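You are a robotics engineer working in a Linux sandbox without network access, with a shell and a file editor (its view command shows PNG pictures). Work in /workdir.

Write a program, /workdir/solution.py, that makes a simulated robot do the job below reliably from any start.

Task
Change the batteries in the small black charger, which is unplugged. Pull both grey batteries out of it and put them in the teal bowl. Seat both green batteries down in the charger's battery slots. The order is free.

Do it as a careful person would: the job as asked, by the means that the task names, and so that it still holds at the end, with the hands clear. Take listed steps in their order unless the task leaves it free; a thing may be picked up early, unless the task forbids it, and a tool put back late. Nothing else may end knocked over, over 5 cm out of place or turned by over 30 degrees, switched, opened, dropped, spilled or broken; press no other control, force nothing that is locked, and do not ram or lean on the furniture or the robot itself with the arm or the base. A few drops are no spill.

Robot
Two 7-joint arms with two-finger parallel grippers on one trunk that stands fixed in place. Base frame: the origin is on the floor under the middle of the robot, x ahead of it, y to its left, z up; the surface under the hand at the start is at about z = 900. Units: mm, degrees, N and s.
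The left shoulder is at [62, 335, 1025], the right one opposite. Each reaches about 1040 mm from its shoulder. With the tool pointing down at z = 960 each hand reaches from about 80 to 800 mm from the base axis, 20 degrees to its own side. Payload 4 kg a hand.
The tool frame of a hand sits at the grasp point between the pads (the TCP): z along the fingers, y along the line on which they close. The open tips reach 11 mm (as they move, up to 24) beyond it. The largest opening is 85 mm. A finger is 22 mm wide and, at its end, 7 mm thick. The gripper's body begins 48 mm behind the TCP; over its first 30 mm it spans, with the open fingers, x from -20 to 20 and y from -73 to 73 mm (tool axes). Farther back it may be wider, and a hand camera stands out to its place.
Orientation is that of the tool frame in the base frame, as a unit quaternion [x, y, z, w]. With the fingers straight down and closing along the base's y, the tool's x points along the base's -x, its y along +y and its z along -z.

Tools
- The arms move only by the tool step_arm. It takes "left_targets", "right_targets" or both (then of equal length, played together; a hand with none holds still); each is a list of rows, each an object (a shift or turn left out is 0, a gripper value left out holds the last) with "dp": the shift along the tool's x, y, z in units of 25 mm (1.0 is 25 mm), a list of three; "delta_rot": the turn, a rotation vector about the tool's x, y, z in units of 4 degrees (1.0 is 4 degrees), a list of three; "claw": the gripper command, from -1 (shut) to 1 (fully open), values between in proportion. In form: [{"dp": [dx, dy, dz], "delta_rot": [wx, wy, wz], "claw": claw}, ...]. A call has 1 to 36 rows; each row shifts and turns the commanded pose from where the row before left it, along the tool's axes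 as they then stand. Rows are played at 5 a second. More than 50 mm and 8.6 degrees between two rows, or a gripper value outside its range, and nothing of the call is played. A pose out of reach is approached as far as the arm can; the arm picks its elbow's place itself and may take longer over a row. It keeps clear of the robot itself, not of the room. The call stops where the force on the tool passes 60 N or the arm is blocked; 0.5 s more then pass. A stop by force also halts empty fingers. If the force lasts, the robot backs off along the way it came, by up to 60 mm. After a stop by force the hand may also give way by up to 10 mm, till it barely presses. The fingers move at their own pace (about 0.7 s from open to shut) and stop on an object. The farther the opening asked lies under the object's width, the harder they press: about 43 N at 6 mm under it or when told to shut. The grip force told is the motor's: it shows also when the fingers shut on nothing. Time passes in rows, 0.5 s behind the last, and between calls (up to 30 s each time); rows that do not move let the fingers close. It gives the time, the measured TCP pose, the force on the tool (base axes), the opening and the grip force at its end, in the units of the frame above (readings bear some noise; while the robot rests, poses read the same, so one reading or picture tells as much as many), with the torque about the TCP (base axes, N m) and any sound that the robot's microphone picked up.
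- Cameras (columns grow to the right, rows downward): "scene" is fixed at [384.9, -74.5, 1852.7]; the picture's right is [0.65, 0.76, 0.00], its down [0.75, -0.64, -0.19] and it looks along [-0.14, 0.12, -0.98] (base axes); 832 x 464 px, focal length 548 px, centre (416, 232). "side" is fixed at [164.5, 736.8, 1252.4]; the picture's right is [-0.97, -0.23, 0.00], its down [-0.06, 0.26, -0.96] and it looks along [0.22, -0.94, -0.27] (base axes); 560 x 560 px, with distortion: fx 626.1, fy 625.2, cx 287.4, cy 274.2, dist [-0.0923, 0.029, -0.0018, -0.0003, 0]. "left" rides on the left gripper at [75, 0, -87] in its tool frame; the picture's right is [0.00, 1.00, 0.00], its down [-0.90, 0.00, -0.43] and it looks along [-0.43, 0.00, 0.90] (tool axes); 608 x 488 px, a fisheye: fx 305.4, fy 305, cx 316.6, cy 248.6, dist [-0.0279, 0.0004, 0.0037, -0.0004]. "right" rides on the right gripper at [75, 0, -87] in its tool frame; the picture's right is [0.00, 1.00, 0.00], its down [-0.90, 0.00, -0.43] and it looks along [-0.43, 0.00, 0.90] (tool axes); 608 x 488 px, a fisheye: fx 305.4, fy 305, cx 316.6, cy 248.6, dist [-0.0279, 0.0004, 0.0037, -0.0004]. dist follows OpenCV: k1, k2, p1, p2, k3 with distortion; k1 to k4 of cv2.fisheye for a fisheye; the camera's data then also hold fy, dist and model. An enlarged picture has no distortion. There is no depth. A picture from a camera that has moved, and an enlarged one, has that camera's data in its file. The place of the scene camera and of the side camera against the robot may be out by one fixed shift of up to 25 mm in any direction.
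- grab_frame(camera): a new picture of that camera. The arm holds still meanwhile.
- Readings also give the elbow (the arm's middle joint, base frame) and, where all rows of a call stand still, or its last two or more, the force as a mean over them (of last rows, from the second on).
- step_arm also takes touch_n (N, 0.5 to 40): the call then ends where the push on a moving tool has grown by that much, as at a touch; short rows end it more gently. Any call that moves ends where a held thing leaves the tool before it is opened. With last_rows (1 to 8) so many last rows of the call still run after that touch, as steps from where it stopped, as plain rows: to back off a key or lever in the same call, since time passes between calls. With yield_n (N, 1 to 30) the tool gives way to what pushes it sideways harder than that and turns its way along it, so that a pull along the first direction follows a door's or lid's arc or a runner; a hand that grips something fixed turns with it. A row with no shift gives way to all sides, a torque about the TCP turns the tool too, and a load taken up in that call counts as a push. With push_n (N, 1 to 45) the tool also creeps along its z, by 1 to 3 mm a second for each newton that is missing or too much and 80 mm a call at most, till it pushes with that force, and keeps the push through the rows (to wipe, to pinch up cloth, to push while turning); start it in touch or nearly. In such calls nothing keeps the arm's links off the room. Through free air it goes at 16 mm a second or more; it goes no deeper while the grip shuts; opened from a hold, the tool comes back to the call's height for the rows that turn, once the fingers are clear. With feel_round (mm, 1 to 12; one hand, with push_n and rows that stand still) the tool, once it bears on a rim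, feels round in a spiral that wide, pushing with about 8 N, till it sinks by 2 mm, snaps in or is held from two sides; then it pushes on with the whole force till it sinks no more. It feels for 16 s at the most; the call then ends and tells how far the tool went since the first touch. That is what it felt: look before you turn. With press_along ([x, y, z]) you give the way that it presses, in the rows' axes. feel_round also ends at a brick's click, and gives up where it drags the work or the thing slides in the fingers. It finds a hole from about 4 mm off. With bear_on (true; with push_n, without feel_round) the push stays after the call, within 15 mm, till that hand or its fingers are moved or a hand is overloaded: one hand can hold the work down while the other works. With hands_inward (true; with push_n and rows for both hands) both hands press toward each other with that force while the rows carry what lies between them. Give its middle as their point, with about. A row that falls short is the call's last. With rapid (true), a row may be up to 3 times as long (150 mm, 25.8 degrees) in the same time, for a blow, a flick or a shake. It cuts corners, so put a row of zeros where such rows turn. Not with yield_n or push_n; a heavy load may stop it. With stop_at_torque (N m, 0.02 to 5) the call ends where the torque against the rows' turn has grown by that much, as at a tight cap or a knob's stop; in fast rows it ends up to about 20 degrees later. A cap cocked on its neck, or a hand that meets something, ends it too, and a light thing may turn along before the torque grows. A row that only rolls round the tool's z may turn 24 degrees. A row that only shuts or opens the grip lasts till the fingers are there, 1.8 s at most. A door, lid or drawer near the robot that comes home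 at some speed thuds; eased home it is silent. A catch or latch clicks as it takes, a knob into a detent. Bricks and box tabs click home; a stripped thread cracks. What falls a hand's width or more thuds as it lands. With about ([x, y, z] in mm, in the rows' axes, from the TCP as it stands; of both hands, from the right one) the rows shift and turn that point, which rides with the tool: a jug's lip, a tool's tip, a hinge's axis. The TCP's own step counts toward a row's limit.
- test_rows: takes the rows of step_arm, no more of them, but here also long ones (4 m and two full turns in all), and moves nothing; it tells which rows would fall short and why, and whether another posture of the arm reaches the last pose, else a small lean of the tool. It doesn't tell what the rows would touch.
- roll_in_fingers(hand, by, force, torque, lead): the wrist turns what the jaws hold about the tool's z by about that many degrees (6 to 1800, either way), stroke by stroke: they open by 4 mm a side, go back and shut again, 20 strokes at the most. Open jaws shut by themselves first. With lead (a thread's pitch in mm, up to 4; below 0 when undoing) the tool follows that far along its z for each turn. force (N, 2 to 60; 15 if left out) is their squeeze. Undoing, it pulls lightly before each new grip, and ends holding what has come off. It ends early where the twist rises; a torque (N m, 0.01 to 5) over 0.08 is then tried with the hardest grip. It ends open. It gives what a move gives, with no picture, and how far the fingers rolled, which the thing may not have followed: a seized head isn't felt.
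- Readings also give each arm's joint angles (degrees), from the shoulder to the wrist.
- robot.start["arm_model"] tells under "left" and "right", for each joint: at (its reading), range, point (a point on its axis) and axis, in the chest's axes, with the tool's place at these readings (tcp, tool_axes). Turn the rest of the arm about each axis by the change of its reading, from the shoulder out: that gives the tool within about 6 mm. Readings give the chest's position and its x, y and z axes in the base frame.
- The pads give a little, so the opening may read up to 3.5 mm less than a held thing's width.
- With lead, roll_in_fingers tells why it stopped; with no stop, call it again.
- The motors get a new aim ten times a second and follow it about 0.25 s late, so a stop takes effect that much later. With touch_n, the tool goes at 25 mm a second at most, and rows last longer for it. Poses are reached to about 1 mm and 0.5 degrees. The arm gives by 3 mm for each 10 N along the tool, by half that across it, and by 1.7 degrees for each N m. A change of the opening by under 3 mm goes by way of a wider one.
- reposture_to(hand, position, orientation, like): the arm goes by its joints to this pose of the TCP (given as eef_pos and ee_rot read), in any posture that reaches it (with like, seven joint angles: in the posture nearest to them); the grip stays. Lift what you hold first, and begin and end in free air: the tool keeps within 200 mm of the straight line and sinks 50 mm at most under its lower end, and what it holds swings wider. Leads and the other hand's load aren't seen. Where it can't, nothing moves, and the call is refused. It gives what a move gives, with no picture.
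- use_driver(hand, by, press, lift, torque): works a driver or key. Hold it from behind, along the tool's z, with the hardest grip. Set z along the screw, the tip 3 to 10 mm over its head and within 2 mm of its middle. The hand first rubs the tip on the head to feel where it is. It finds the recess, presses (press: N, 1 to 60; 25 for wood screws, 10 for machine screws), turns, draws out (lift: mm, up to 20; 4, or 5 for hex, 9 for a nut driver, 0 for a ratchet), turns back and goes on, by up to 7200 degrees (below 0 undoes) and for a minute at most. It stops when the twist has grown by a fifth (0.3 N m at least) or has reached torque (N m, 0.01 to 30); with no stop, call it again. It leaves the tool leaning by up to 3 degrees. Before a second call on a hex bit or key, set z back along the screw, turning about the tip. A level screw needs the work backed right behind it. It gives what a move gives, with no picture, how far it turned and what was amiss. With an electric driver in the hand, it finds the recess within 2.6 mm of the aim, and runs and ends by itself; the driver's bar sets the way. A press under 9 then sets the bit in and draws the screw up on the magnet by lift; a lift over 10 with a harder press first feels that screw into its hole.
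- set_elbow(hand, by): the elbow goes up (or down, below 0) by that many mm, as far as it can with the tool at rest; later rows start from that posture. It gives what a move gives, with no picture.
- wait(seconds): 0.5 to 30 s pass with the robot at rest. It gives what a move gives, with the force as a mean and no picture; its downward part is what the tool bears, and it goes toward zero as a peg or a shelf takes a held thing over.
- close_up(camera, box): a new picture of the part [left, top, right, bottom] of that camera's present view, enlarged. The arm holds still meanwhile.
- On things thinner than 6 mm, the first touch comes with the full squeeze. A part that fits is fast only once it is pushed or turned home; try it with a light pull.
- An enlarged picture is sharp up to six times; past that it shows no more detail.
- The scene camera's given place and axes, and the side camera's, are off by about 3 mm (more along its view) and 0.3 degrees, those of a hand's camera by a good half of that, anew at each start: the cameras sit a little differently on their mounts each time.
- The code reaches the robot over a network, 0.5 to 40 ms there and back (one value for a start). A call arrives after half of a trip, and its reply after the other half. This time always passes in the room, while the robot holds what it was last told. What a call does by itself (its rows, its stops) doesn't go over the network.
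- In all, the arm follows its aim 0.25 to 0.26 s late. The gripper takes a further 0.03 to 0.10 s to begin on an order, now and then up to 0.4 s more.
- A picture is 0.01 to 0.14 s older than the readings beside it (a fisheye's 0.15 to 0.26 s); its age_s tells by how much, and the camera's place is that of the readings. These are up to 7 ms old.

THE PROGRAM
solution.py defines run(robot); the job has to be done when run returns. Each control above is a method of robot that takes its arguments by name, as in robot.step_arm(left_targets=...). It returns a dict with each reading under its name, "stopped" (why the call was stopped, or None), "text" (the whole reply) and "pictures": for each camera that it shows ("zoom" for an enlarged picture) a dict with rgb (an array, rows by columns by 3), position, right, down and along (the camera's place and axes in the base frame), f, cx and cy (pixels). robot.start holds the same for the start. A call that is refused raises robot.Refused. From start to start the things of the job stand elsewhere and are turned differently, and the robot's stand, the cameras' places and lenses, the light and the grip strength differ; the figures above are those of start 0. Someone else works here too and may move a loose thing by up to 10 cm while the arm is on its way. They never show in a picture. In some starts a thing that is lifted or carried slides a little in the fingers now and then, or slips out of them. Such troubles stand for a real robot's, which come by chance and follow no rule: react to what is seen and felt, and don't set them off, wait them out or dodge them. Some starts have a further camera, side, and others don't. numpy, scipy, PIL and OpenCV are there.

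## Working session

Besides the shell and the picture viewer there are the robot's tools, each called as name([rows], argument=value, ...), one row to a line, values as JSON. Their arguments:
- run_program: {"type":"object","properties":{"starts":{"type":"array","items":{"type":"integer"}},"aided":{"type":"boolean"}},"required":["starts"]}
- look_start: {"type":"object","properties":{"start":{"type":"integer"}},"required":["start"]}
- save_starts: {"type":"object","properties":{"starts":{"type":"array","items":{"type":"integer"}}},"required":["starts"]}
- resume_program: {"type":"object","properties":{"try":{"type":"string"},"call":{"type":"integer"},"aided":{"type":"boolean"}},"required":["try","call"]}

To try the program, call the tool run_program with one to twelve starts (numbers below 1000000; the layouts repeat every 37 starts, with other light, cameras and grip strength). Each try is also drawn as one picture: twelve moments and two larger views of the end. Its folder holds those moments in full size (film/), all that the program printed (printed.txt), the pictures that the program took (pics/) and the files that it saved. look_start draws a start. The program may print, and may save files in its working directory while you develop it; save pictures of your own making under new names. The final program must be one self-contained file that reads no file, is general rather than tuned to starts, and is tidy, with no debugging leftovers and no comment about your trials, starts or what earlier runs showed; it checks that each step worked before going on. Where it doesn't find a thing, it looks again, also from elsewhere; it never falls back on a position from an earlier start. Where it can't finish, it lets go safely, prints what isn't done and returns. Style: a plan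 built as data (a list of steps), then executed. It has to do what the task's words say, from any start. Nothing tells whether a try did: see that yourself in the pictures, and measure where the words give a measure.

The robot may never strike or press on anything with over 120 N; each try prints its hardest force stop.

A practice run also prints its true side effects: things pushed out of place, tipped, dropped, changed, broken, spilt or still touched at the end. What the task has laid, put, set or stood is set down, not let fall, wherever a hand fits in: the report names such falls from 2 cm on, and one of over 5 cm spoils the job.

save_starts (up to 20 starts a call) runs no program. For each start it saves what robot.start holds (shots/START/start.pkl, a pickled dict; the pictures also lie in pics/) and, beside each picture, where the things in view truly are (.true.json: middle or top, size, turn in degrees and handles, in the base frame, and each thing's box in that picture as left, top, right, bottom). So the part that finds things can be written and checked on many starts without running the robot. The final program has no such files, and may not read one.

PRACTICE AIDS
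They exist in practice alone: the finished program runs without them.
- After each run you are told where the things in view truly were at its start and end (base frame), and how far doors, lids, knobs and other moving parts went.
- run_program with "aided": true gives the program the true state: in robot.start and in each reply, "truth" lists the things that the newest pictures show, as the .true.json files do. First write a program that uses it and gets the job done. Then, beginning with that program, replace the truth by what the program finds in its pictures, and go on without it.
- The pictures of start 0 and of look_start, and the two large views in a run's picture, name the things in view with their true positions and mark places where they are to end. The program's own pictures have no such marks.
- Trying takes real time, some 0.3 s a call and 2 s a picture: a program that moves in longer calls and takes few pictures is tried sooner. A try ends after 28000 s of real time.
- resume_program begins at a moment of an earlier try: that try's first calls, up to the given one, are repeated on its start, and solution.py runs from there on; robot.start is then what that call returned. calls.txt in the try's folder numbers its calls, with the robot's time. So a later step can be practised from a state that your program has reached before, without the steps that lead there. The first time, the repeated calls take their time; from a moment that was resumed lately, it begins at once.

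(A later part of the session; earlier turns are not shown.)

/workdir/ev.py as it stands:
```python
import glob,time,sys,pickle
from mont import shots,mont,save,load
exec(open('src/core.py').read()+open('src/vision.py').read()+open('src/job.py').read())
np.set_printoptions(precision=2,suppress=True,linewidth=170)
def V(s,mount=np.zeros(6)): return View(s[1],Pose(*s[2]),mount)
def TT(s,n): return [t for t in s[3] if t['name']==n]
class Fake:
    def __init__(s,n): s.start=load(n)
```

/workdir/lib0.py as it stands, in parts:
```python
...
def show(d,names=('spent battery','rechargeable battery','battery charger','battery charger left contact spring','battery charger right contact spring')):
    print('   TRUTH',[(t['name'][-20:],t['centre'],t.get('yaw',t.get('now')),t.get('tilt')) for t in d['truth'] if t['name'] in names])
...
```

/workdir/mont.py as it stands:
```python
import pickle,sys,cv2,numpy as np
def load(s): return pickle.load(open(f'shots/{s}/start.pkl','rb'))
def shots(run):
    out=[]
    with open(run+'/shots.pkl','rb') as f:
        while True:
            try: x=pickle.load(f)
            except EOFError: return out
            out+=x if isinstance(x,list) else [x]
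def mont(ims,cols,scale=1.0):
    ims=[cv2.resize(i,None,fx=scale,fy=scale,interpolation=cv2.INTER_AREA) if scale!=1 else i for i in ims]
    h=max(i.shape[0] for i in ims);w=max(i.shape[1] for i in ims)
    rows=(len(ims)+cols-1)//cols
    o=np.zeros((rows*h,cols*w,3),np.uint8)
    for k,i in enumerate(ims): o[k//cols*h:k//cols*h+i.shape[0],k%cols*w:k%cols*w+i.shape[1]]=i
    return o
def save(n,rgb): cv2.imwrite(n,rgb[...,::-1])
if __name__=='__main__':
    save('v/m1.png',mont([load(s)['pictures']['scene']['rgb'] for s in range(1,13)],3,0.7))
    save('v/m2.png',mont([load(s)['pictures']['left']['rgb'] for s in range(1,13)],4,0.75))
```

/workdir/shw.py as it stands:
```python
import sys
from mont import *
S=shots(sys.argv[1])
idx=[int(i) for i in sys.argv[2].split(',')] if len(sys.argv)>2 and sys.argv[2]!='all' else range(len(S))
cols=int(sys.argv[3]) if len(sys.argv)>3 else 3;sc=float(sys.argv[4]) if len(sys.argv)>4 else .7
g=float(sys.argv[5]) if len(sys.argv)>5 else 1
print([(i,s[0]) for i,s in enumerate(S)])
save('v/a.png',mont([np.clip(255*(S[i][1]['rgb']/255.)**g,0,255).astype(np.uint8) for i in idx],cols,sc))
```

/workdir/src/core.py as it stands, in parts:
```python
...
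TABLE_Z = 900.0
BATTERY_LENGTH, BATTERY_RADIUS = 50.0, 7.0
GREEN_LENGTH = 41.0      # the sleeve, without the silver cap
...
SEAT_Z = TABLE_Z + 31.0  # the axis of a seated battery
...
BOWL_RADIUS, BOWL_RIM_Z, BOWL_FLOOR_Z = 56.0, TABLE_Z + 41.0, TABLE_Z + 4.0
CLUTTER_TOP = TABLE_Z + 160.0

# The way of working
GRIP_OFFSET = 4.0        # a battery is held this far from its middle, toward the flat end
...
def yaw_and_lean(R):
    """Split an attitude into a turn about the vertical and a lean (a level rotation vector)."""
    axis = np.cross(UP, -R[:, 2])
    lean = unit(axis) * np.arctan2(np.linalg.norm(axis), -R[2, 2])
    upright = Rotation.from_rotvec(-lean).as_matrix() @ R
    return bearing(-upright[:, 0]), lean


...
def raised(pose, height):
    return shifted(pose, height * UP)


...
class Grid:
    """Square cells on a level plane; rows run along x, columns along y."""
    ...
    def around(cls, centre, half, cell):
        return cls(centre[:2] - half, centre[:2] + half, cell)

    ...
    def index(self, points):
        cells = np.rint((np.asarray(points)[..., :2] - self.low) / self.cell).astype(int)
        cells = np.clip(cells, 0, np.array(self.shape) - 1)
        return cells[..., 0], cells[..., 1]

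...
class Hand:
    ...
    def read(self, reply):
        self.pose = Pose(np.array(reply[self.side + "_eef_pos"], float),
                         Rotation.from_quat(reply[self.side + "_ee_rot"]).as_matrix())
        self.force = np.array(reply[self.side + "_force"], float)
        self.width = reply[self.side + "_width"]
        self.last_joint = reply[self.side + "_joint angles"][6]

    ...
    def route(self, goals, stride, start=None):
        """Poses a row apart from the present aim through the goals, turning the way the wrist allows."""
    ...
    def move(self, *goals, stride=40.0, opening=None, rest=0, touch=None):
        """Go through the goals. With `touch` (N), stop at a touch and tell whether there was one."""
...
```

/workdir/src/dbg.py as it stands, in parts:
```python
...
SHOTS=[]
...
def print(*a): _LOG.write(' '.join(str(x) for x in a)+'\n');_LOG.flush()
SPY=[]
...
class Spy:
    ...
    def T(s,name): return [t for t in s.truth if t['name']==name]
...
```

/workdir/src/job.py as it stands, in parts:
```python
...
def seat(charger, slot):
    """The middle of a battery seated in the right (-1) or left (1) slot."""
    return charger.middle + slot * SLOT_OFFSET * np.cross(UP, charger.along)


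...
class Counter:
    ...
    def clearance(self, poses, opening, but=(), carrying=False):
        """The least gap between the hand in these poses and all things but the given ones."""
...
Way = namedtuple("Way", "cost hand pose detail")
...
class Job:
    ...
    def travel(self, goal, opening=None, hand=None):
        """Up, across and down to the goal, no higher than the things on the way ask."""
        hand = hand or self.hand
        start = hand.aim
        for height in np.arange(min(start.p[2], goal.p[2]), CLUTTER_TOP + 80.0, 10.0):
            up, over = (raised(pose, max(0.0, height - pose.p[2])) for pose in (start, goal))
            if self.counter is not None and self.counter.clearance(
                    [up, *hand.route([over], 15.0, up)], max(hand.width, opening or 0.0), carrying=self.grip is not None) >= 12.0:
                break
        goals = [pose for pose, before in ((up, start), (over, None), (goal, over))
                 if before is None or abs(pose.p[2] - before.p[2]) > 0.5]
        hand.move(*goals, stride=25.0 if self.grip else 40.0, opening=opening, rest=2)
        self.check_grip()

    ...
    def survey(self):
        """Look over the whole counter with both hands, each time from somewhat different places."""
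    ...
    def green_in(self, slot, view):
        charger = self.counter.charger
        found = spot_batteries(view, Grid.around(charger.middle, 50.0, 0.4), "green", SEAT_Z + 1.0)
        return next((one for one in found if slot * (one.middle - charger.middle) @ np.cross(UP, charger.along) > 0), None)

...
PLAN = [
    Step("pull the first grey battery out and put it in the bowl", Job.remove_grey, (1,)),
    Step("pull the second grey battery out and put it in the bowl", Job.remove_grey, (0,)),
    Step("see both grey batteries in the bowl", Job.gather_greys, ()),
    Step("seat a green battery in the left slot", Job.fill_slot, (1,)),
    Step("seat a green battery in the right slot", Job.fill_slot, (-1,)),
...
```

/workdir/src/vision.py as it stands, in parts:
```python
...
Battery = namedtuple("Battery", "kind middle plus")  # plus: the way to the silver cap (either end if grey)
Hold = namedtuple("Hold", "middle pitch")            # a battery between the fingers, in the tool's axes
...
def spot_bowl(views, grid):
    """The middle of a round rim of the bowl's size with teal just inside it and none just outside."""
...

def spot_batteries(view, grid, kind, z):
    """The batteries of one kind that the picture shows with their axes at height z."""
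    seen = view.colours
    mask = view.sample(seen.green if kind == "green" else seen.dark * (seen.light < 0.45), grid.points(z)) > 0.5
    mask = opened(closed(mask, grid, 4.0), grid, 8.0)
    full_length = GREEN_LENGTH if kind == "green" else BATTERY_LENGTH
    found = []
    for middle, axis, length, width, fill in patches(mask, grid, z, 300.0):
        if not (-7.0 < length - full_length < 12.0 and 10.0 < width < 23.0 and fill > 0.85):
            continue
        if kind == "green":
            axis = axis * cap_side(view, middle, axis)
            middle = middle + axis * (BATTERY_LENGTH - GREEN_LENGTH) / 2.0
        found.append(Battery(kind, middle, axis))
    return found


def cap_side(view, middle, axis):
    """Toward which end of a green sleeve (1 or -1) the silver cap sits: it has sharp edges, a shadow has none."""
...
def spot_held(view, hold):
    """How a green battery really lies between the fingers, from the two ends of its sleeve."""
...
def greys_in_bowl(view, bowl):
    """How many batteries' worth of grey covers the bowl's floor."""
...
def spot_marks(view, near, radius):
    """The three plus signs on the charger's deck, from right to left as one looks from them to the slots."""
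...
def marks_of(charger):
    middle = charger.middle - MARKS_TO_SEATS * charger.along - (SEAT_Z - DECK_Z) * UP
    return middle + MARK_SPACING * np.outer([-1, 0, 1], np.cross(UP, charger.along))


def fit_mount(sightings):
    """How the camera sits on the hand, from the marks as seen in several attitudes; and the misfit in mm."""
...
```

```bash
cd /workdir && cat > t5.py <<'E'
from ev import *
S=shots('runs/015_start61')
ms={}
for side,idx in (('left',range(4,8)),('right',range(12,16))):
    sg=[]
    for i in idx:
        v=V(S[i]);m=spot_marks(v,np.array([552.,80,919]),30)
        if m is not None: sg.append((v,m))
    ms[side],mf=fit_mount(sg);print(side,len(sg),ms[side],mf)
def W(i): return V(S[i],ms[S[i][0].split('_')[1]])
for i in range(16,40):
    v=W(i);tag=S[i][0];y,l=yaw_and_lean(v.tool.R)
    tr=[(t['name'][:4],t['centre'],t['yaw'],t['tilt']) for t in S[i][3] if t['name'] in('rechargeable battery','spent battery')]
    print(i,tag,v.rgb.shape,v.tool.p,round(y),np.degrees(l)[:2])
    if tag.startswith('bowl'):
        if v.picture.get('model')=='fisheye': print('    bowl',spot_bowl([v],Grid.around(np.array([448,-60,904.]),190,1.5)))
        print('    greys',greys_in_bowl(v,np.array([448,-60,904.])),tr)
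    if tag.startswith('green'):
        print('    ',[(b.middle,b.plus) for b in spot_batteries(v,Grid.around(v.tool.p,140,.5),'green',907)],tr)
    if tag.startswith('held'):
        for p in (0,-5): print('    held',spot_held(v,Hold(np.array([4,0,19.5]),p)))
        print('    true',[(v.tool.R.T@(np.array(t[1])-v.tool.p),t[3]) for t in tr if t[0]=='rech'])
    if tag[:3] in('rel','pre'):
        print('    ',[(b.middle,b.plus) for b in spot_batteries(v,Grid.around(np.array([587,80,931.]),50,.4),'green',932)],tr)
E
python3 t5.py; python3 shw.py runs/015_start61 18,19,22,23,24,25,26,27,28,29,30,31,35,36,37,39 4 0.55 >/dev/null
```

```text
left 4 [ 2.58  0.41  0.19 -0.01 -0.6   0.17] 1.0528325120698034
right 4 [ 1.04 -0.47 -0.54  0.04 -0.05 -0.12] 0.8716046522935417
16 bay_right (608, 608, 3) [ 587.8   69.3 1020.9] 0 [-0.22 -8.02]
17 bay_right (608, 608, 3) [587.2  65.6 967.5] 0 [ 6.88 -0.11]
18 bowl_right (608, 608, 3) [446.3 -70.2 999.7] 0 [0.   0.11]
    greys 1.4528571428571428 [('spen', [445.0, -70.0, 979.0], 90.0, 7), ('spen', [587.0, 92.0, 932.0], 90.0, 0), ('rech', [307.0, 183.0, 907.0], 90.0, 0), ('rech', [330.0, 29.0, 907.0], 90.0, 0)]
19 bowl_right (608, 608, 3) [ 448.4  -72.7 1012.4] 0 [0.11 0.11]
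    greys 0.9328571428571428 [('spen', [447.0, -73.0, 911.0], 90.0, 15), ('spen', [587.0, 92.0, 932.0], 90.0, 0), ('rech', [307.0, 183.0, 907.0], 90.0, 0), ('rech', [330.0, 29.0, 907.0], 90.0, 0)]
20 bay_right (608, 608, 3) [ 586.8   91.1 1021.9] 0 [ 0.  -7.8]
21 bay_right (608, 608, 3) [581.7  90.6 966.7] 0 [  5.01 -14.73]
22 bowl_right (608, 608, 3) [447.2 -48.4 999.2] 0 [  0.13 -15.29]
    greys 1.1257142857142857 [('spen', [447.0, -73.0, 911.0], 90.0, 15), ('spen', [453.0, -48.0, 980.0], 90.0, 5), ('rech', [307.0, 183.0, 907.0], 90.0, 0), ('rech', [330.0, 29.0, 907.0], 90.0, 0)]
23 bowl_right (608, 608, 3) [ 446.1  -48.7 1011. ] 0 [  0.13 -15.29]
    greys 1.95 [('spen', [447.0, -78.0, 911.0], 91.0, 15), ('spen', [453.0, -47.0, 911.0], 90.0, 11), ('rech', [307.0, 183.0, 907.0], 90.0, 0), ('rech', [330.0, 29.0, 907.0], 90.0, 0)]
24 green_left (608, 608, 3) [ 308.4  182.8 1035.8] -180 [ 0.11 -0.11]
     [(array([304.18, 183.48, 907.  ]), array([ 1.  , -0.01, -0.  ]))] [('spen', [447.0, -78.0, 911.0], 91.0, 15), ('spen', [453.0, -47.0, 911.0], 90.0, 11), ('rech', [307.0, 183.0, 907.0], 90.0, 0), ('rech', [330.0, 29.0, 907.0], 90.0, 0)]
25 green_left (608, 608, 3) [303.8 182.3 995.7] -180 [ 0.11 -0.11]
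     [(array([303.7 , 183.49, 907.  ]), array([ 1.  , -0.01, -0.  ]))] [('spen', [447.0, -78.0, 911.0], 91.0, 15), ('spen', [453.0, -47.0, 911.0], 90.0, 11), ('rech', [307.0, 183.0, 907.0], 90.0, 0), ('rech', [330.0, 29.0, 907.0], 90.0, 0)]
26 green_left (608, 608, 3) [304.7 182.3 946.9] -180 [ 0.11 -0.11]
     [(array([303.23, 183.18, 907.  ]), array([ 1.  , -0.01, -0.  ]))] [('spen', [447.0, -78.0, 911.0], 91.0, 15), ('spen', [453.0, -47.0, 911.0], 90.0, 11), ('rech', [307.0, 183.0, 907.0], 90.0, 0), ('rech', [330.0, 29.0, 907.0], 90.0, 0)]
27 held_left (608, 608, 3) [ 303.   184.3 1001.5] -180 [ 0.11 -0.11]
    held Hold(middle=array([ 6.49,  0.  , 19.52]), pitch=np.float64(-0.3605342083175882))
    held Hold(middle=array([ 6.43,  0.  , 19.52]), pitch=np.float64(-0.5176659949566671))
    true [(array([ 4.96,  0.35, 20.51]), 1), (array([ 26.5 , 155.54,  94.24]), 0)]
28 heldbay_left (608, 608, 3) [ 577.8   93.3 1000.6] 0 [  0.38 -15.29]
    held Hold(middle=array([ 6.09,  0.  , 19.51]), pitch=np.float64(-0.3609921520392509))
    held Hold(middle=array([ 6.01,  0.  , 19.52]), pitch=np.float64(-0.515019433804665))
    true [(array([ 4.54, -0.42, 21.15]), 15), (array([263.91, -63.62,  24.54]), 0)]
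29 heldbay_left (608, 608, 3) [587.6  93.2 971.7] 0 [  0.38 -15.17]
    held Hold(middle=array([ 6.4,  0. , 19.5]), pitch=np.float64(8.001096236402155e-12))
    held Hold(middle=array([ 6.46,  0.  , 19.49]), pitch=np.float64(0.26263003787847305))
    true [(array([ 5.29, -0.32, 21.05]), 15), (array([265.76, -63.32,  -5.4 ]), 0)]
30 released_left (608, 608, 3) [587.3  93.3 978. ] 0 [  0.26 -10.44]
     [(array([602.45,  95.3 , 932.  ]), array([ 1.  , -0.02, -0.  ]))] [('spen', [447.0, -78.0, 911.0], 91.0, 15), ('spen', [453.0, -47.0, 911.0], 90.0, 11), ('rech', [585.0, 95.0, 935.0], -89.0, 20), ('rech', [330.0, 29.0, 907.0], 90.0, 0)]
31 pressed_left (608, 608, 3) [591.4  97.8 999. ] -2 [-0.21 -5.15]
     [(array([588.47,  95.36, 932.  ]), array([-1.  ,  0.04,  0.  ]))] [('spen', [447.0, -78.0, 911.0], 91.0, 15), ('spen', [453.0, -47.0, 911.0], 90.0, 11), ('rech', [585.0, 95.0, 931.0], -92.0, 15), ('rech', [330.0, 29.0, 907.0], 90.0, 0)]
32 green_left (608, 608, 3) [ 329.8   29.4 1035.6] -180 [ 0.11 -0.11]
     [(array([327.38,  29.52, 907.  ]), array([ 1.  , -0.01, -0.  ]))] [('spen', [447.0, -78.0, 911.0], 91.0, 15), ('spen', [453.0, -47.0, 911.0], 90.0, 11), ('rech', [585.0, 95.0, 931.0], -92.0, 15), ('rech', [330.0, 29.0, 907.0], 90.0, 0)]
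33 green_left (608, 608, 3) [326.6  29.1 995.6] 180 [ 0.11 -0.11]
     [(array([327.87,  29.6 , 907.  ]), array([1., 0., 0.]))] [('spen', [447.0, -78.0, 911.0], 91.0, 15), ('spen', [453.0, -47.0, 911.0], 90.0, 11), ('rech', [585.0, 95.0, 931.0], -92.0, 15), ('rech', [330.0, 29.0, 907.0], 90.0, 0)]
34 green_left (608, 608, 3) [326.1  28.8 947.7] 180 [ 0.11 -0.11]
     [(array([327.01,  29.31, 907.  ]), array([ 1.  , -0.01, -0.  ]))] [('spen', [447.0, -78.0, 911.0], 91.0, 15), ('spen', [453.0, -47.0, 911.0], 90.0, 11), ('rech', [585.0, 95.0, 931.0], -92.0, 15), ('rech', [330.0, 29.0, 907.0], 90.0, 0)]
35 held_left (608, 608, 3) [ 325.6   28.5 1003.4] -180 [ 0.11 -0.11]
    held Hold(middle=array([ 6.2,  0. , 19.5]), pitch=np.float64(-2.140973824813394e-12))
    held Hold(middle=array([ 6.13,  0.  , 19.51]), pitch=np.float64(-0.17619923709146593))
    true [(array([259.25, -66.35,  73.05]), 15), (array([ 3.36,  0.54, 21.41]), 1)]
36 heldbay_left (608, 608, 3) [ 575.3   76.2 1001.2] -2 [ -0.61 -15.28]
    held Hold(middle=array([ 5.61,  0.  , 19.48]), pitch=np.float64(0.7035752728884279))
    held Hold(middle=array([ 5.72,  0.  , 19.48]), pitch=np.float64(0.581325622627326))
    true [(array([ 9.78, 19.22, 70.07]), 15), (array([ 3.24, -0.08, 22.13]), 15)]
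37 heldbay_left (608, 608, 3) [584.4  74.3 973.2] -1 [  4.33 -15.45]
    held Hold(middle=array([ 5.91,  0.  , 19.49]), pitch=np.float64(0.35572365482761714))
    held Hold(middle=array([ 5.93,  0.  , 19.48]), pitch=np.float64(0.6078037263093113))
    true [(array([11.22, 17.27, 42.26]), 15), (array([ 4.38, -0.06, 21.89]), 16)]
38 released_left (608, 608, 3) [581.6  74.5 978.9] -1 [  4.34 -10.39]
     [(array([589.32,  75.81, 932.  ]), array([-1.  ,  0.04,  0.  ]))] [('spen', [447.0, -78.0, 911.0], 91.0, 15), ('spen', [453.0, -47.0, 911.0], 90.0, 11), ('rech', [583.0, 97.0, 931.0], -93.0, 15), ('rech', [581.0, 76.0, 935.0], -91.0, 15)]
39 pressed_left (608, 608, 3) [588.3  76.  998.2] -3 [-0.58 -5.03]
     [(array([584.45,  75.58, 932.  ]), array([-1.  ,  0.06,  0.  ])), (array([594.69,  96.66, 932.  ]), array([ 1.  , -0.05, -0.  ]))] [('spen', [447.0, -78.0, 911.0], 91.0, 15), ('spen', [453.0, -47.0, 911.0], 90.0, 11), ('rech', [583.0, 97.0, 931.0], -93.0, 15), ('rech', [582.0, 76.0, 931.0], -93.0, 15)]
```

View /workdir/v/a.png

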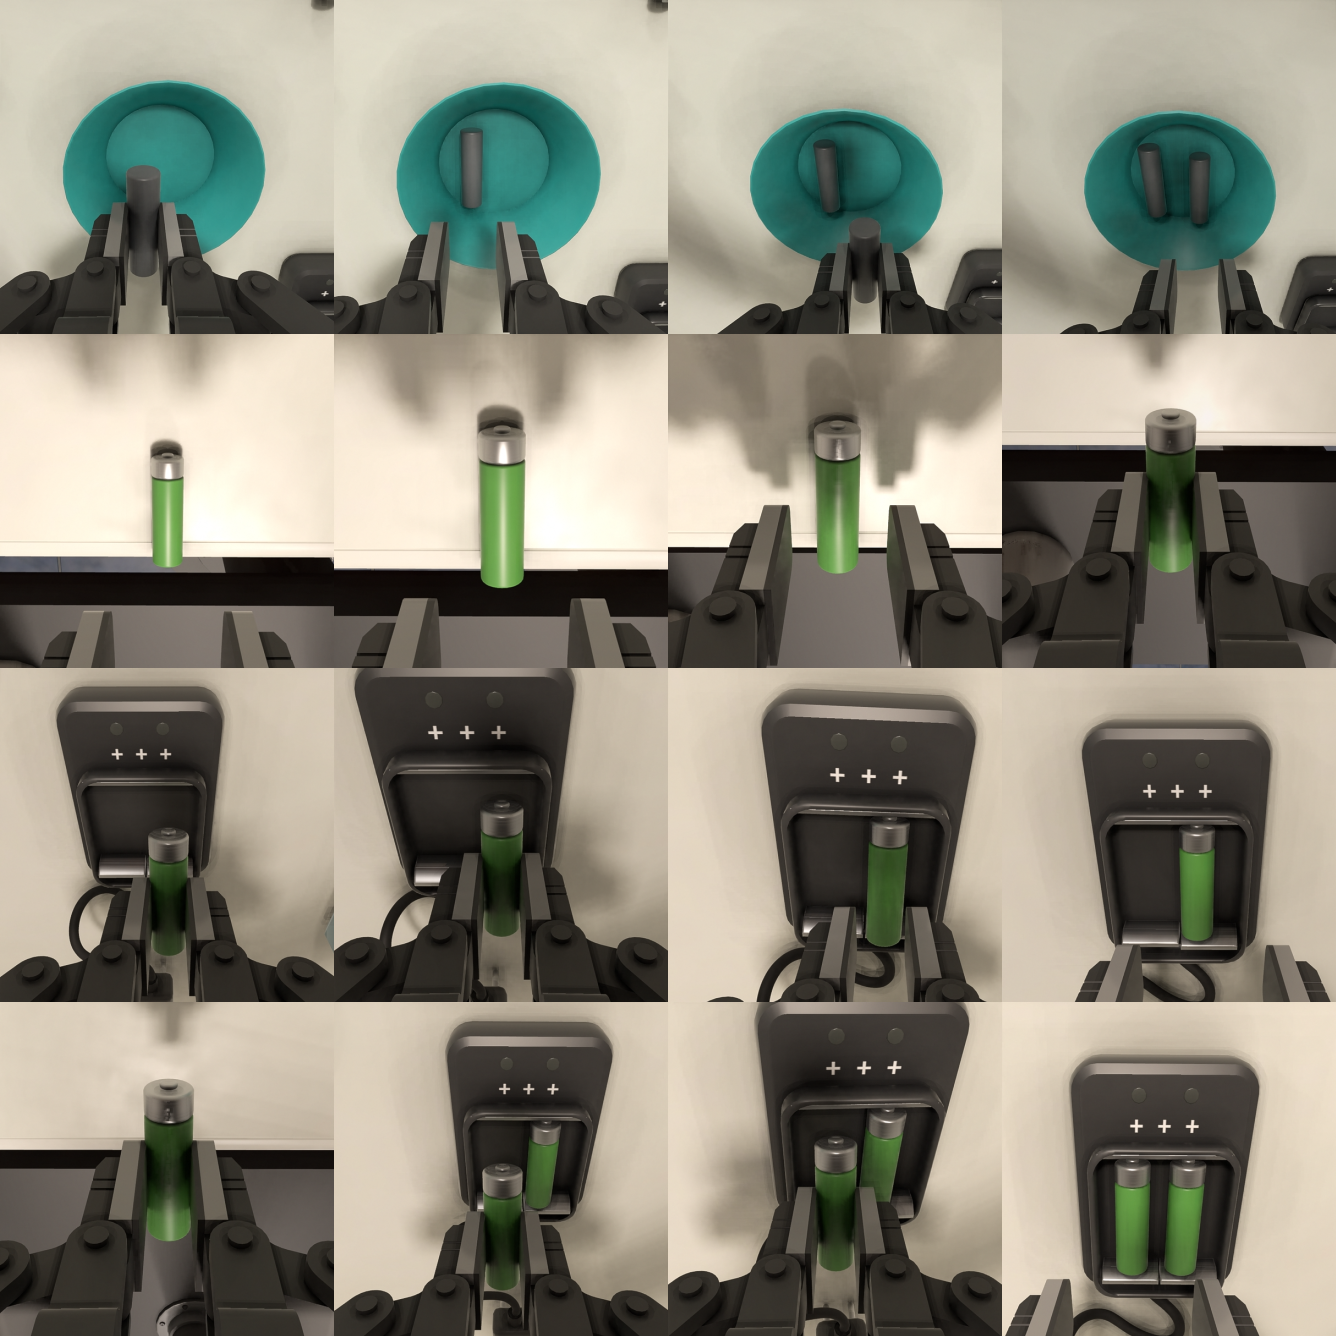

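```bash
cd /workdir && python3 - <<'E'
s=open('src/vision.py').read()
s=s.replace('''def spot_batteries(view, grid, kind, z):
    """The batteries of one kind that the picture shows with their axes at height z."""''','''def spot_batteries(view, grid, kind, z, plus=None):
    """The batteries of one kind that the picture shows with their axes at height z; `plus` if that way is known."""''')
s=s.replace('''            axis = axis * cap_side(view, middle, axis)
            middle = middle + axis * (BATTERY_LENGTH - GREEN_LENGTH) / 2.0
''','''            axis = axis * (cap_side(view, middle, axis) if plus is None else np.sign(axis @ plus))
            sight = view.position - middle
            parallax = 0.8 * BATTERY_RADIUS * max(sight @ axis / sight[2], 0.0)
            middle = middle + axis * ((BATTERY_LENGTH - GREEN_LENGTH) / 2.0 + parallax)
''')
open('src/vision.py','w').write(s)
s=open('src/job.py').read()
s=s.replace('''"green", SEAT_Z + 1.0)''','''"green", SEAT_Z, -charger.along)''')
open('src/job.py','w').write(s)
E
cat > t6.py <<'E'
from ev import *
for r in ['runs/008_start7']+sorted(glob.glob('runs/015_*')):
  S=shots(r)
  c=[t for s in S if len(s)>3 for t in TT(s,'battery charger')]
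  c=np.array(c[0]['centre'],float) if c else np.array([530.,30,919])
  for side,idx in (('left',range(4,8)),('right',range(12,16))):
    sg=[]
    for i in idx:
        v=V(S[i]);m=spot_marks(v,c*[1,1,0]+[-28,0,919],30)
        if m is not None: sg.append((v,m))
    ms,mf=fit_mount(sg)
    ms3,mf3=fit_mount(sg[:3])
    print(r,side,len(sg),ms,round(mf,2),ms3,round(mf3,2),[ (round(yaw_and_lean(v.tool.R)[0]),(v.position-m[1]).round().tolist()) for v,m in sg] if '61' in r else '')
E
python3 t6.py
```

```text
runs/008_start7 left 4 [-1.19  1.4   3.    0.05 -0.04  0.24] 0.48 [-1.33  1.28  3.1   0.   -0.    0.23] 0.5 
runs/008_start7 right 4 [-1.44  0.3   0.87 -0.2   0.1  -0.06] 0.39 [-1.09  0.8   0.79 -0.02 -0.02 -0.04] 0.33 
runs/015_start45 left 4 [ 0.24  1.52  3.15  0.02  0.07 -0.05] 0.55 [-0.1   1.29  3.76 -0.04  0.11 -0.02] 0.04 
runs/015_start45 right 4 [ 0.37  0.6   2.28  0.4  -0.03 -0.23] 0.28 [ 0.21  0.67  2.46  0.42 -0.01 -0.23] 0.15 
runs/015_start49 left 3 [ 1.18  0.78 -4.04  0.14  0.12 -0.05] 0.05 [ 1.18  0.78 -4.04  0.14  0.12 -0.05] 0.05 
runs/015_start49 right 4 [ 0.61 -0.6   1.37  0.04 -0.08  0.19] 1.04 [-0.2  -0.48  2.6   0.06  0.12  0.  ] 0.06 
runs/015_start51 left 4 [-2.09  0.39  6.59 -0.19 -0.09  0.03] 0.66 [-2.49  0.15  7.38 -0.25 -0.05  0.05] 0.06 
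runs/015_start51 right 4 [-1.24  0.35  0.72 -0.14  0.01  0.13] 0.21 [-1.22  0.3   1.02 -0.16 -0.    0.02] 0.06 
runs/015_start53 left 4 [-0.19  1.51  0.62  0.14  0.08 -0.16] 0.67 [-0.38  1.39  1.39  0.13  0.08 -0.05] 0.07 
runs/015_start53 right 4 [-0.66 -1.27  5.09  0.12  0.17 -0.07] 0.55 [-1.   -0.97  5.58  0.19  0.2  -0.01] 0.09 
runs/015_start59 left 4 [-0.6  -0.32 -2.18  0.31  0.18  0.05] 0.4 [-1.05 -0.49 -1.56  0.26  0.26 -0.05] 0.1 
runs/015_start59 right 4 [-1.23  0.34  1.55  0.11 -0.09 -0.13] 0.51 [-1.6   0.63  2.04  0.18 -0.06 -0.05] 0.06 
runs/015_start61 left 4 [ 2.58  0.41  0.19 -0.01 -0.6   0.17] 1.05 [ 0.69  0.49  3.17 -0.03 -0.19 -0.  ] 0.07 [(0, [-34.0, -0.0, 203.0]), (0, [-46.0, -0.0, 154.0]), (90, [-3.0, -31.0, 165.0]), (180, [43.0, -1.0, 164.0])]
runs/015_start61 right 4 [ 1.04 -0.47 -0.54  0.04 -0.05 -0.12] 0.87 [ 0.45 -0.07 -0.    0.16  0.03 -0.06] 0.06 [(0, [-42.0, -7.0, 197.0]), (0, [-44.0, -0.0, 153.0]), (-90, [-5.0, 31.0, 164.0]), (-180, [44.0, -1.0, 164.0])]
```

```bash
cd /workdir && cat > src/hooks.py <<'E'

import traceback,time as _time
def _wrap_look(name):
    f=getattr(Hand,name)
    def g(s,*a,**k):
        v=f(s,*a,**k);fr=[x.name for x in traceback.extract_stack()[:-1] if x.name not in('g','<module>','run','carry_out','w')][-2:]
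        with open('shots.pkl','ab') as fh: pickle.dump(('_'.join(fr)+'_'+s.side,v.picture,tuple(v.tool),SPY[0].truth,s.mount),fh)
        print('  shot',len(SHOTS),*fr);SHOTS.append(1)
        return v
    setattr(Hand,name,g)
_wrap_look('look');_wrap_look('look_closely')
def _fmt(x):
    if isinstance(x,Way): return f'Way({x.cost:.1f},{x.hand.side},{np.round(x.pose.p,1)},y{yaw_and_lean(x.pose.R)[0]:.0f},{_fmt(x.detail)})'
    if isinstance(x,np.ndarray): return str(np.round(x,2).tolist())
    if isinstance(x,tuple): return '('+','.join(_fmt(y) for y in x)+')'
    if isinstance(x,(float,np.floating)): return f'{x:.2f}'
    if isinstance(x,Hand): return x.side
    if isinstance(x,View): return 'view'
    return str(x)
def _trace(owner,name,show=None):
    f=owner[name] if isinstance(owner,dict) else getattr(owner,name)
    def w(*a,**k):
        r=f(*a,**k);print('>',name,_fmt(show(*a) if show else r));return r
    if isinstance(owner,dict): owner[name]=w
    else: setattr(owner,name,w)
for _n in('choose_pull','choose_grip','see_battery','press','count_greys','green_in'): _trace(Job,_n)
for _n in('fit_mount','spot_held','greys_in_bowl'): _trace(globals(),_n)
_trace(Job,'see_charger',lambda s,*a:s.counter.charger)
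_trace(Job,'see_bowl',lambda s,*a:s.counter.bowl)
_trace(Job,'survey',lambda s,*a:(s.counter.charger,s.counter.bowl,*s.counter.loose))
_run=run
def run(robot):
    t0=_time.process_time();spy=Spy(robot)
    try: _run(spy)
    except Exception: print(traceback.format_exc());raise
    print('END calls',spy.n,'shots',len(SHOTS),'cpu',round(_time.process_time()-t0),'t',spy.last['time_s'])
E
cat > build.sh <<'E'
cd /workdir
if [ "$1" = final ]; then cat src/core.py src/vision.py src/job.py > solution.py; else cat src/core.py src/vision.py src/job.py src/dbg.py src/hooks.py > solution.py; fi
python3 -m py_compile solution.py && python3 -m pyflakes solution.py 2>/dev/null
E
sh build.sh; python3 -c "import pyflakes" ; cp solution.py /tmp/x.py; cd /tmp && python3 -c "import x; print('ok')"
```

```text
okTraceback (most recent call last):
  File "<string>", line 1, in <module>
    import pyflakes
ModuleNotFoundError: No module named 'pyflakes'
```

run_program(starts=[61], aided=true)

```text
start 61: the program crashed; ended at 0 s after 0 calls; force stops 0; side effects: none; picture: runs/016_start61/film.png
truly, at the start (base frame, mm): spent battery middle [587.0, 68.0, 932.0], turned 90.0 degrees; teal baby bowl middle [447.0, -59.0, 921.0], turned 139.0 degrees; spent battery middle [586.0, 92.0, 932.0], turned 90.0 degrees; rechargeable battery middle [307.0, 183.0, 907.0], turned 90.0 degrees; battery charger bay top [587.0, 80.0, 921.0], turned -90.0 degrees; rechargeable battery middle [330.0, 29.0, 907.0], turned 90.0 degrees; empty drink can middle [400.0, -220.0, 957.0], turned 90.0 degrees; iron heat dial middle [640.0, 335.0, 979.0], turned to 0.0 degrees (shut 0.0, open 270.0); battery charger middle [580.0, 80.0, 916.0], turned -90.0 degrees; battery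 charger left contact spring middle [615.0, 93.0, 928.0], slid to 0.9 (shut 0.0, open 4.0); can crusher lever middle [588.0, -400.0, 1153.0], turned to 50.0 degrees (shut -8.0, open 50.0); iron middle [640.0, 350.0, 976.0], turned -90.0 degrees; battery charger right contact spring middle [615.0, 67.0, 928.0], slid to 0.9 (shut 0.0, open 4.0); battery charger cord middle [674.0, 65.0, 922.0]; nappy unit top drawer middle [492.0, 304.0, 758.0], slid to 0.0 (shut 0.0, open 400.0)
truly, at the end (base frame, mm): spent battery middle [587.0, 68.0, 932.0], turned 90.0 degrees; teal baby bowl middle [447.0, -59.0, 921.0], turned 139.0 degrees; spent battery middle [586.0, 92.0, 932.0], turned 90.0 degrees; rechargeable battery middle [307.0, 183.0, 907.0], turned 90.0 degrees; battery charger bay top [587.0, 80.0, 921.0], turned -90.0 degrees; rechargeable battery middle [330.0, 29.0, 907.0], turned 90.0 degrees; empty drink can middle [400.0, -220.0, 957.0], turned 90.0 degrees; iron heat dial middle [640.0, 335.0, 979.0], turned to 0.0 degrees (shut 0.0, open 270.0); battery charger middle [580.0, 80.0, 916.0], turned -90.0 degrees; battery charger left contact spring middle [615.0, 93.0, 928.0], slid to 0.9 (shut 0.0, open 4.0); can crusher lever middle [588.0, -400.0, 1153.0], turned to 50.0 degrees (shut -8.0, open 50.0); iron middle [640.0, 350.0, 976.0], turned -90.0 degrees; battery charger right contact spring middle [615.0, 67.0, 928.0], slid to 0.9 (shut 0.0, open 4.0); battery charger cord middle [674.0, 65.0, 922.0]; nappy unit top drawer middle [492.0, 304.0, 758.0], slid to 0.0 (shut 0.0, open 400.0)
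truly, parts that move: iron heat dial turns from 0 (shut) to 270 (open) degrees: 0 at the start, 0 to 0 on the way, 0 at the end; battery charger left contact spring slides from 0 (shut) to 4 (open) mm: 0.9 at the start, 0.9 to 0.9 on the way, 0.9 at the end; can crusher lever turns from -8 (shut) to 50 (open) degrees: 50 at the start, 50 to 50 on the way, 50 at the end; battery charger right contact spring slides from 0 (shut) to 4 (open) mm: 0.9 at the start, 0.9 to 0.9 on the way, 0.9 at the end; nappy unit top drawer slides from 0 (shut) to 400 (open) mm: 0 at the start, 0 to 0 on the way, 0 at the end
Traceback (most recent call last):
  File "solution.py", line 1314, in run
    try: _run(spy)
         ~~~~^^^^^
  File "solution.py", line 1236, in run
    trouble = carry_out(job, step, (Setback, robot.Refused))
  File "solution.py", line 1220, in carry_out
    job.survey()
    ~~~~~~~~~~^^
  File "solution.py", line 1303, in w
    r=f(*a,**k);print('>',name,_fmt(show(*a) if show else r));return r
  File "solution.py", line 797, in survey
    self.park(hand)
    ~~~~~~~~~^^^^^^
  File "solution.py", line 750, in park
    self.travel(Pose(np.array([270.0, 420.0 * outward, 1150.0]), attitude(50.0 * outward)), 0.0, hand)
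    ~~~~~~~~~~~^^^^^^^^^^^^^^^^^^^^^^^^^^^^^^^^^^^^^^^^^^^^^^^^^^^^^^^^^^^^^^^^^^^^^^^^^^^^^^^^^^^^^^^
  File "solution.py", line 761, in travel
    goals = [pose for pose, before in ((up, start), (over, None), (goal, over))
                                        ^^
UnboundLocalError: cannot access local variable 'up' where it is not associated with a value
```

```bash
cd /workdir && python3 - <<'E'
s=open('src/job.py').read()
a=s.index("        start = hand.aim\n        for height in np.arange");b=s.index("        hand.move(*goals, stride=25.0")
s=s[:a]+'''        start, widest = hand.aim, max(hand.width, opening or 0.0)
        for height in [*np.arange(min(start.p[2], goal.p[2]), SAFE_Z, 10.0), SAFE_Z]:
            up, over = (raised(pose, max(0.0, height - pose.p[2])) for pose in (start, goal))
            across = [up, *hand.route([over], 15.0, up)]
            if self.counter is not None and self.counter.clearance(across, widest, carrying=bool(self.grip)) >= 12.0:
                break
        goals = [up] * bool(up.p[2] > start.p[2]) + [over] + [goal] * bool(over.p[2] > goal.p[2])
'''+s[b:]
open('src/job.py','w').write(s)
s=open('src/core.py').read()
s=s.replace("CLUTTER_TOP = TABLE_Z + 160.0\n","CLUTTER_TOP = TABLE_Z + 160.0\nSAFE_Z = CLUTTER_TOP + 70.0\n")
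open('src/core.py','w').write(s)
E
sh build.sh
cat > t7.py <<'E'
# crude kinematic mock: catches plain programming errors before a real try
from ev import *
import builtins
run_dir=sys.argv[1];S=shots(run_dir)
class Mock:
    class Refused(Exception): pass
    def __init__(s):
        s.start=load(24);s.d={k:v for k,v in s.start.items()};s.n=0;s.i={'left':0,'right':8}
    def step_arm(s,touch_n=None,**k):
        side='left' if 'left_targets' in k else 'right';rows=k[side+'_targets'];assert 1<=len(rows)<=36
        p=np.array(s.d[side+'_eef_pos']);R=Rotation.from_quat(s.d[side+'_ee_rot']).as_matrix()
        for r in rows:
            dp=np.array(r.get('dp',[0,0,0]))*25;w=np.array(r.get('delta_rot',[0,0,0]))*4
            assert np.linalg.norm(dp)<=50 and np.linalg.norm(w)<=8.6,(dp,w)
            p=p+R@dp;R=R@Rotation.from_rotvec(np.radians(w)).as_matrix()
            if 'claw' in r: s.d[side+'_width']=(r['claw']+1)*42.5 if r['claw']>-1 or p[2]>990 else 13.5
        s.d[side+'_eef_pos']=p.tolist();s.d[side+'_ee_rot']=Rotation.from_matrix(R).as_quat().tolist();s.d['stopped']=None;s.d['text']='';s.n+=1
        y,l=yaw_and_lean(R);print('  ',side,len(rows),p,round(y),np.degrees(l[:2]),s.d[side+'_width'])
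        return dict(s.d)
    def grab_frame(s,camera):
        i=s.i[camera];s.i[camera]=i+1 if i%4<3 else i-3
        return {'pictures':{camera:S[i][1]}}
    def close_up(s,camera,box):
        print('   box',box);return {'pictures':{'zoom':S[5][1]}}
m=Mock()
j=Job(m);j.survey()
c=j.counter.charger
spot_marks=lambda v,n,r: marks_of(c)
fit_mount=lambda s:(np.zeros(6),0.1)
spot_bowl=lambda v,g: j.counter.bowl
greys_in_bowl=lambda v,b:2
Job.see_battery=lambda s,k,r:k
spot_held=lambda v,h:h
Job.green_in=lambda s,slot,v:Battery('green',seat(c,slot),-c.along)
Job.press_=Job.press
Job.press=lambda s,*a:(s.press_(*a),0)[1]
for st in PLAN:
    print(st.aim);st.action(j,*st.arguments)
print(m.n)
E
python3 t7.py runs/015_start61 2>&1 | cut -c1-110 | awk 'NR<60 || /[A-Za-z]{4,} [a-z]+ [a-z]+/ || /Error|File/' | head -120
```

```text
   left 9 [ 270.  420. 1150.] 50 [ 0. -0.] 0.0
   right 11 [ 270. -420. 1150.] -50 [ 0. -0.] 0.0
   left 5 [ 340.  360. 1130.] 40 [ 5.14 -6.13] 0.0
   left 7 [ 500.  330. 1130.] 30 [ 4.   -6.93] 0.0
   left 8 [ 520.  110. 1130.] 0 [-0. -8.] 0.0
   left 7 [ 340.  110. 1130.] 0 [-0. -8.] 0.0
   left 10 [ 270.  420. 1150.] 50 [ 0. -0.] 0.0
   right 8 [ 340. -220. 1130.] -25 [-3.38 -7.25] 0.0
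   right 7 [ 500. -210. 1130.] -10 [-1.39 -7.88] 0.0
   right 7 [ 520.  -40. 1130.] 0 [ 0. -8.] 0.0
   right 7 [ 340.  -40. 1130.] 0 [ 0. -8.] 0.0
pull the first grey battery out and put it in the bowl
   right 10 [ 602.63   82.11 1047.  ] 4 [ 5.19 -6.73] 0.0
   box [110, 0, 490, 380]
   right 3 [ 587.95   80.31 1037.  ] 0 [ 3.41 -4.32] 0.0
   box [232, 85, 379, 232]
   right 4 [592.95  80.33 982.  ] 0 [ 1.23 -1.58] 0.0
   box [216, 82, 410, 275]
   right 15 [553.11  10.23 997.  ] -90 [-0. -0.] 0.0
   box [226, 31, 406, 211]
   right 14 [472.95  80.04 997.  ] -180 [-0. -0.] 0.0
   box [226, 13, 406, 193]
   right 27 [607.95  80.36 997.  ] 0 [ 3.03 -3.98] 0.0
   box [191, 65, 427, 301]
   right 4 [587.54  65.88 969.35] 0 [7.   0.01] 16.0
   box [217, 127, 458, 369]
   right 14 [587.54  65.88 944.35] 0 [7.   0.01] 16.0
   right 4 [587.54  65.88 944.35] 0 [7.   0.01] 13.5
   right 2 [587.54  65.88 941.35] 0 [7.   0.01] 13.5
   right 9 [587.55  60.79 944.78] 0 [25.    0.05] 13.5
   right 6 [587.55  60.79 966.78] 0 [25.    0.05] 13.5
   box [202, 127, 442, 367]
   right 11 [448.  -72.  993.5] 0 [ 0. -0.] 13.5
   right 10 [444.  -71.5 951.5] 0 [ 0. -0.] 13.5
   right 15 [444.  -71.5 925.5] 0 [ 0. -0.] 13.5
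   right 4 [444.  -71.5 925.5] 0 [ 0. -0.] 17.3
   right 5 [444.  -71.5 949.5] 0 [ 0. -0.] 17.3
   right 1 [444.  -71.5 979.5] 0 [ 0. -0.] 17.3
pull the second grey battery out and put it in the bowl
   right 15 [ 270. -420. 1150.] -50 [ 0. -0.] 0.0
   left 15 [ 607.42   81.54 1047.  ] 1 [ 0. -0.] 0.0
   box [130, 0, 501, 370]
   left 3 [ 587.94   80.58 1037.  ] 1 [ 0. -0.] 0.0
   box [244, 99, 388, 242]
   left 4 [592.94  80.63 982.  ] 1 [ 0. -0.] 0.0
   box [220, 86, 412, 277]
   left 14 [552.78 150.23 997.  ] 90 [ 0. -0.] 0.0
   box [226, 32, 406, 211]
   left 14 [472.95  80.04 997.  ] -180 [ 0. -0.] 0.0
   box [226, 13, 406, 193]
   left 27 [607.94  80.78 997.  ] 1 [ 0. -0.] 0.0
   box [200, 75, 431, 306]
   left 4 [587.31  90.52 969.42] 0 [5.   0.01] 16.0
   box [163, 128, 408, 373]
   left 14 [587.31  90.52 944.42] 0 [5.   0.01] 16.0
   left 4 [587.31  90.52 944.42] 0 [5.   0.01] 13.5
   left 2 [587.31  90.52 941.42] 0 [5.   0.01] 13.5
   left 9 [587.3   95.86 946.27] 0 [-13.    -0.03] 13.5
   left 6 [587.3   95.86 968.27] 0 [-13.    -0.03] 13.5
Traceback (most recent call last):
  File "/workdir/t7.py", line 38, in <module>
  File "<string>", line 1153, in remove_grey
  File "<string>", line 1018, in put_in_bowl
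  File "<string>", line 879, in find_bowl
ev.Setback: the bowl is not where it was
```

```bash
cd /workdir && sed -i 's/^spot_marks=/import ev\nev.spot_marks=/; s/^fit_mount=/ev.fit_mount=/; s/^spot_bowl=/ev.spot_bowl=/; s/^greys_in_bowl=/ev.greys_in_bowl=/; s/^spot_held=/ev.spot_held=/' t7.py && python3 t7.py runs/015_start61 2>&1 | cut -c1-110 | grep -v box | tail -n +55 | head -90
```

```text
   left 10 [370.45 183.69 990.  ] 0 [-0. -0.] 17.3
   left 27 [301.45 183.69 964.47] 180 [-0. -0.] 26.000000000000004
   left 9 [301.45 183.69 926.47] 180 [-0. -0.] 26.000000000000004
   left 4 [301.45 183.69 926.47] 180 [-0. -0.] 13.5
   left 5 [301.45 183.69 951.47] 180 [-0. -0.] 13.5
   left 27 [ 582.5    92.72 1005.07] 4 [  1.06 -14.96] 13.5
   left 6 [582.5   92.72 973.07] 4 [  1.06 -14.96] 13.5
   left 13 [582.5   92.72 951.07] 4 [  1.06 -14.96] 13.5
   left 5 [577.51  92.37 951.77] 4 [  1.06 -14.96] 13.5
   left 4 [579.85  92.53 948.36] 4 [ 0.7  -9.98] 13.5
   left 4 [579.85  92.53 948.36] 4 [ 0.7  -9.98] 17.3
   left 5 [575.69  92.24 972.  ] 4 [ 0.7  -9.98] 17.3
   left 5 [602.63  82.11 997.  ] 4 [ 0. -0.] 17.3
   left 5 [589.82  93.24 972.97] 4 [ 0. -0.] 13.5
   left 19 [589.82  93.24 938.47] 4 [ 0. -0.] 13.5
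   left 2 [589.82  93.24 948.47] 4 [ 0. -0.] 13.5
   left 5 [568.87  91.76 972.97] 4 [ 0. -0.] 13.5
   left 14 [568.87  91.76 948.97] 4 [ 0. -0.] 13.5
   left 2 [568.87  91.76 958.97] 4 [ 0. -0.] 13.5
DBG press 0.0 0 0
seat a green battery in the right slot
   left 8 [396.11  34.11 990.  ] 4 [ 0. -0.] 13.5
   left 26 [327.27  29.58 964.47] 179 [ 0. -0.] 26.000000000000004
   left 9 [327.27  29.58 926.47] 179 [ 0. -0.] 26.000000000000004
   left 4 [327.27  29.58 926.47] 179 [ 0. -0.] 13.5
   left 5 [327.27  29.58 951.47] 179 [ 0. -0.] 13.5
   left 27 [ 584.33   67.09 1005.  ] 5 [  6.1  -14.57] 13.5
   left 6 [584.33  67.09 973.  ] 5 [  6.1  -14.57] 13.5
   left 13 [584.33  67.09 951.  ] 5 [  6.1  -14.57] 13.5
   left 5 [579.34  66.74 951.7 ] 5 [  6.1  -14.57] 13.5
   left 4 [581.67  66.9  948.29] 4 [ 5.71 -9.6 ] 13.5
   left 4 [581.67  66.9  948.29] 4 [ 5.71 -9.6 ] 17.3
   left 4 [577.67  64.52 971.84] 4 [ 5.71 -9.6 ] 17.3
   left 5 [602.63  82.11 997.  ] 4 [-0.  0.] 17.3
   left 5 [591.51  69.3  972.97] 4 [-0.  0.] 13.5
   left 19 [591.51  69.3  938.47] 4 [-0.  0.] 13.5
   left 2 [591.51  69.3  948.47] 4 [-0.  0.] 13.5
   left 5 [570.56  67.82 972.97] 4 [-0.  0.] 13.5
   left 14 [570.56  67.82 948.97] 4 [-0.  0.] 13.5
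   left 2 [570.56  67.82 958.97] 4 [-0.  0.] 13.5
DBG press 0.0 0 0
check the charger and the bowl
   left 4 [602.63  82.11 997.  ] 4 [-0.  0.] 13.5
   left 7 [ 502.86  -56.13 1057.  ] 4 [-0.  0.] 13.5
   left 4 [ 512.84  -55.43 1017.  ] 4 [-0.  0.] 13.5
take the hands away
   left 16 [ 270.  420. 1150.] 50 [-0.  0.] 0.0
92
```

run_program(starts=[61], aided=true)

```text
start 61: the program ran to its end; ended at 602 s after 358 calls; force stops 0; side effects: cell2 was dropped, not set down; picture: runs/017_start61/film.png
truly, at the start (base frame, mm): spent battery middle [587.0, 68.0, 932.0], turned 90.0 degrees; teal baby bowl middle [447.0, -59.0, 921.0], turned 139.0 degrees; spent battery middle [586.0, 92.0, 932.0], turned 90.0 degrees; rechargeable battery middle [307.0, 183.0, 907.0], turned 90.0 degrees; battery charger bay top [587.0, 80.0, 921.0], turned -90.0 degrees; rechargeable battery middle [330.0, 29.0, 907.0], turned 90.0 degrees; empty drink can middle [400.0, -220.0, 957.0], turned 90.0 degrees; iron heat dial middle [640.0, 335.0, 979.0], turned to 0.0 degrees (shut 0.0, open 270.0); battery charger middle [580.0, 80.0, 916.0], turned -90.0 degrees; battery charger left contact spring middle [615.0, 93.0, 928.0], slid to 0.9 (shut 0.0, open 4.0); can crusher lever middle [588.0, -400.0, 1153.0], turned to 50.0 degrees (shut -8.0, open 50.0); iron middle [640.0, 350.0, 976.0], turned -90.0 degrees; battery charger right contact spring middle [615.0, 67.0, 928.0], slid to 0.9 (shut 0.0, open 4.0); battery charger cord middle [674.0, 65.0, 922.0]; nappy unit top drawer middle [492.0, 304.0, 758.0], slid to 0.0 (shut 0.0, open 400.0)
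truly, at the end (base frame, mm): spent battery middle [445.0, -73.0, 911.0], turned 90.0 degrees; teal baby bowl middle [447.0, -59.0, 921.0], turned 139.0 degrees; spent battery middle [445.0, -45.0, 911.0], turned 90.0 degrees; rechargeable battery middle [307.0, 183.0, 907.0], turned 90.0 degrees; battery charger bay top [586.0, 81.0, 921.0], turned -89.0 degrees; rechargeable battery middle [117.0, 189.0, 53.0], turned 34.0 degrees; empty drink can middle [400.0, -220.0, 957.0], turned 90.0 degrees; can crusher lever middle [588.0, -400.0, 1153.0], turned to 50.0 degrees (shut -8.0, open 50.0); iron heat dial middle [640.0, 335.0, 979.0], turned to 0.0 degrees (shut 0.0, open 270.0); face flannel middle [603.0, 549.0, 901.0]; iron middle [640.0, 350.0, 976.0], turned -90.0 degrees
truly, parts that move: iron heat dial turns from 0 (shut) to 270 (open) degrees: 0 at the start, 0 to 0 on the way, 0 at the end; battery charger left contact spring slides from 0 (shut) to 4 (open) mm: 0.9 at the start, -0 to 1 on the way, -0 at the end; can crusher lever turns from -8 (shut) to 50 (open) degrees: 50 at the start, 50 to 50 on the way, 50 at the end; battery charger right contact spring slides from 0 (shut) to 4 (open) mm: 0.9 at the start, -0 to 1 on the way, -0 at the end; nappy unit top drawer slides from 0 (shut) to 400 (open) mm: 0 at the start, 0 to 0 on the way, 0 at the end; dog unit drawer slides from 0 (shut) to 400 (open) mm: 0 at the start, 0 to 0 on the way, 0 at the end; nappy unit second drawer slides from 0 (shut) to 400 (open) mm: 0 at the start, 0 to 0 on the way, 0 at the end
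```

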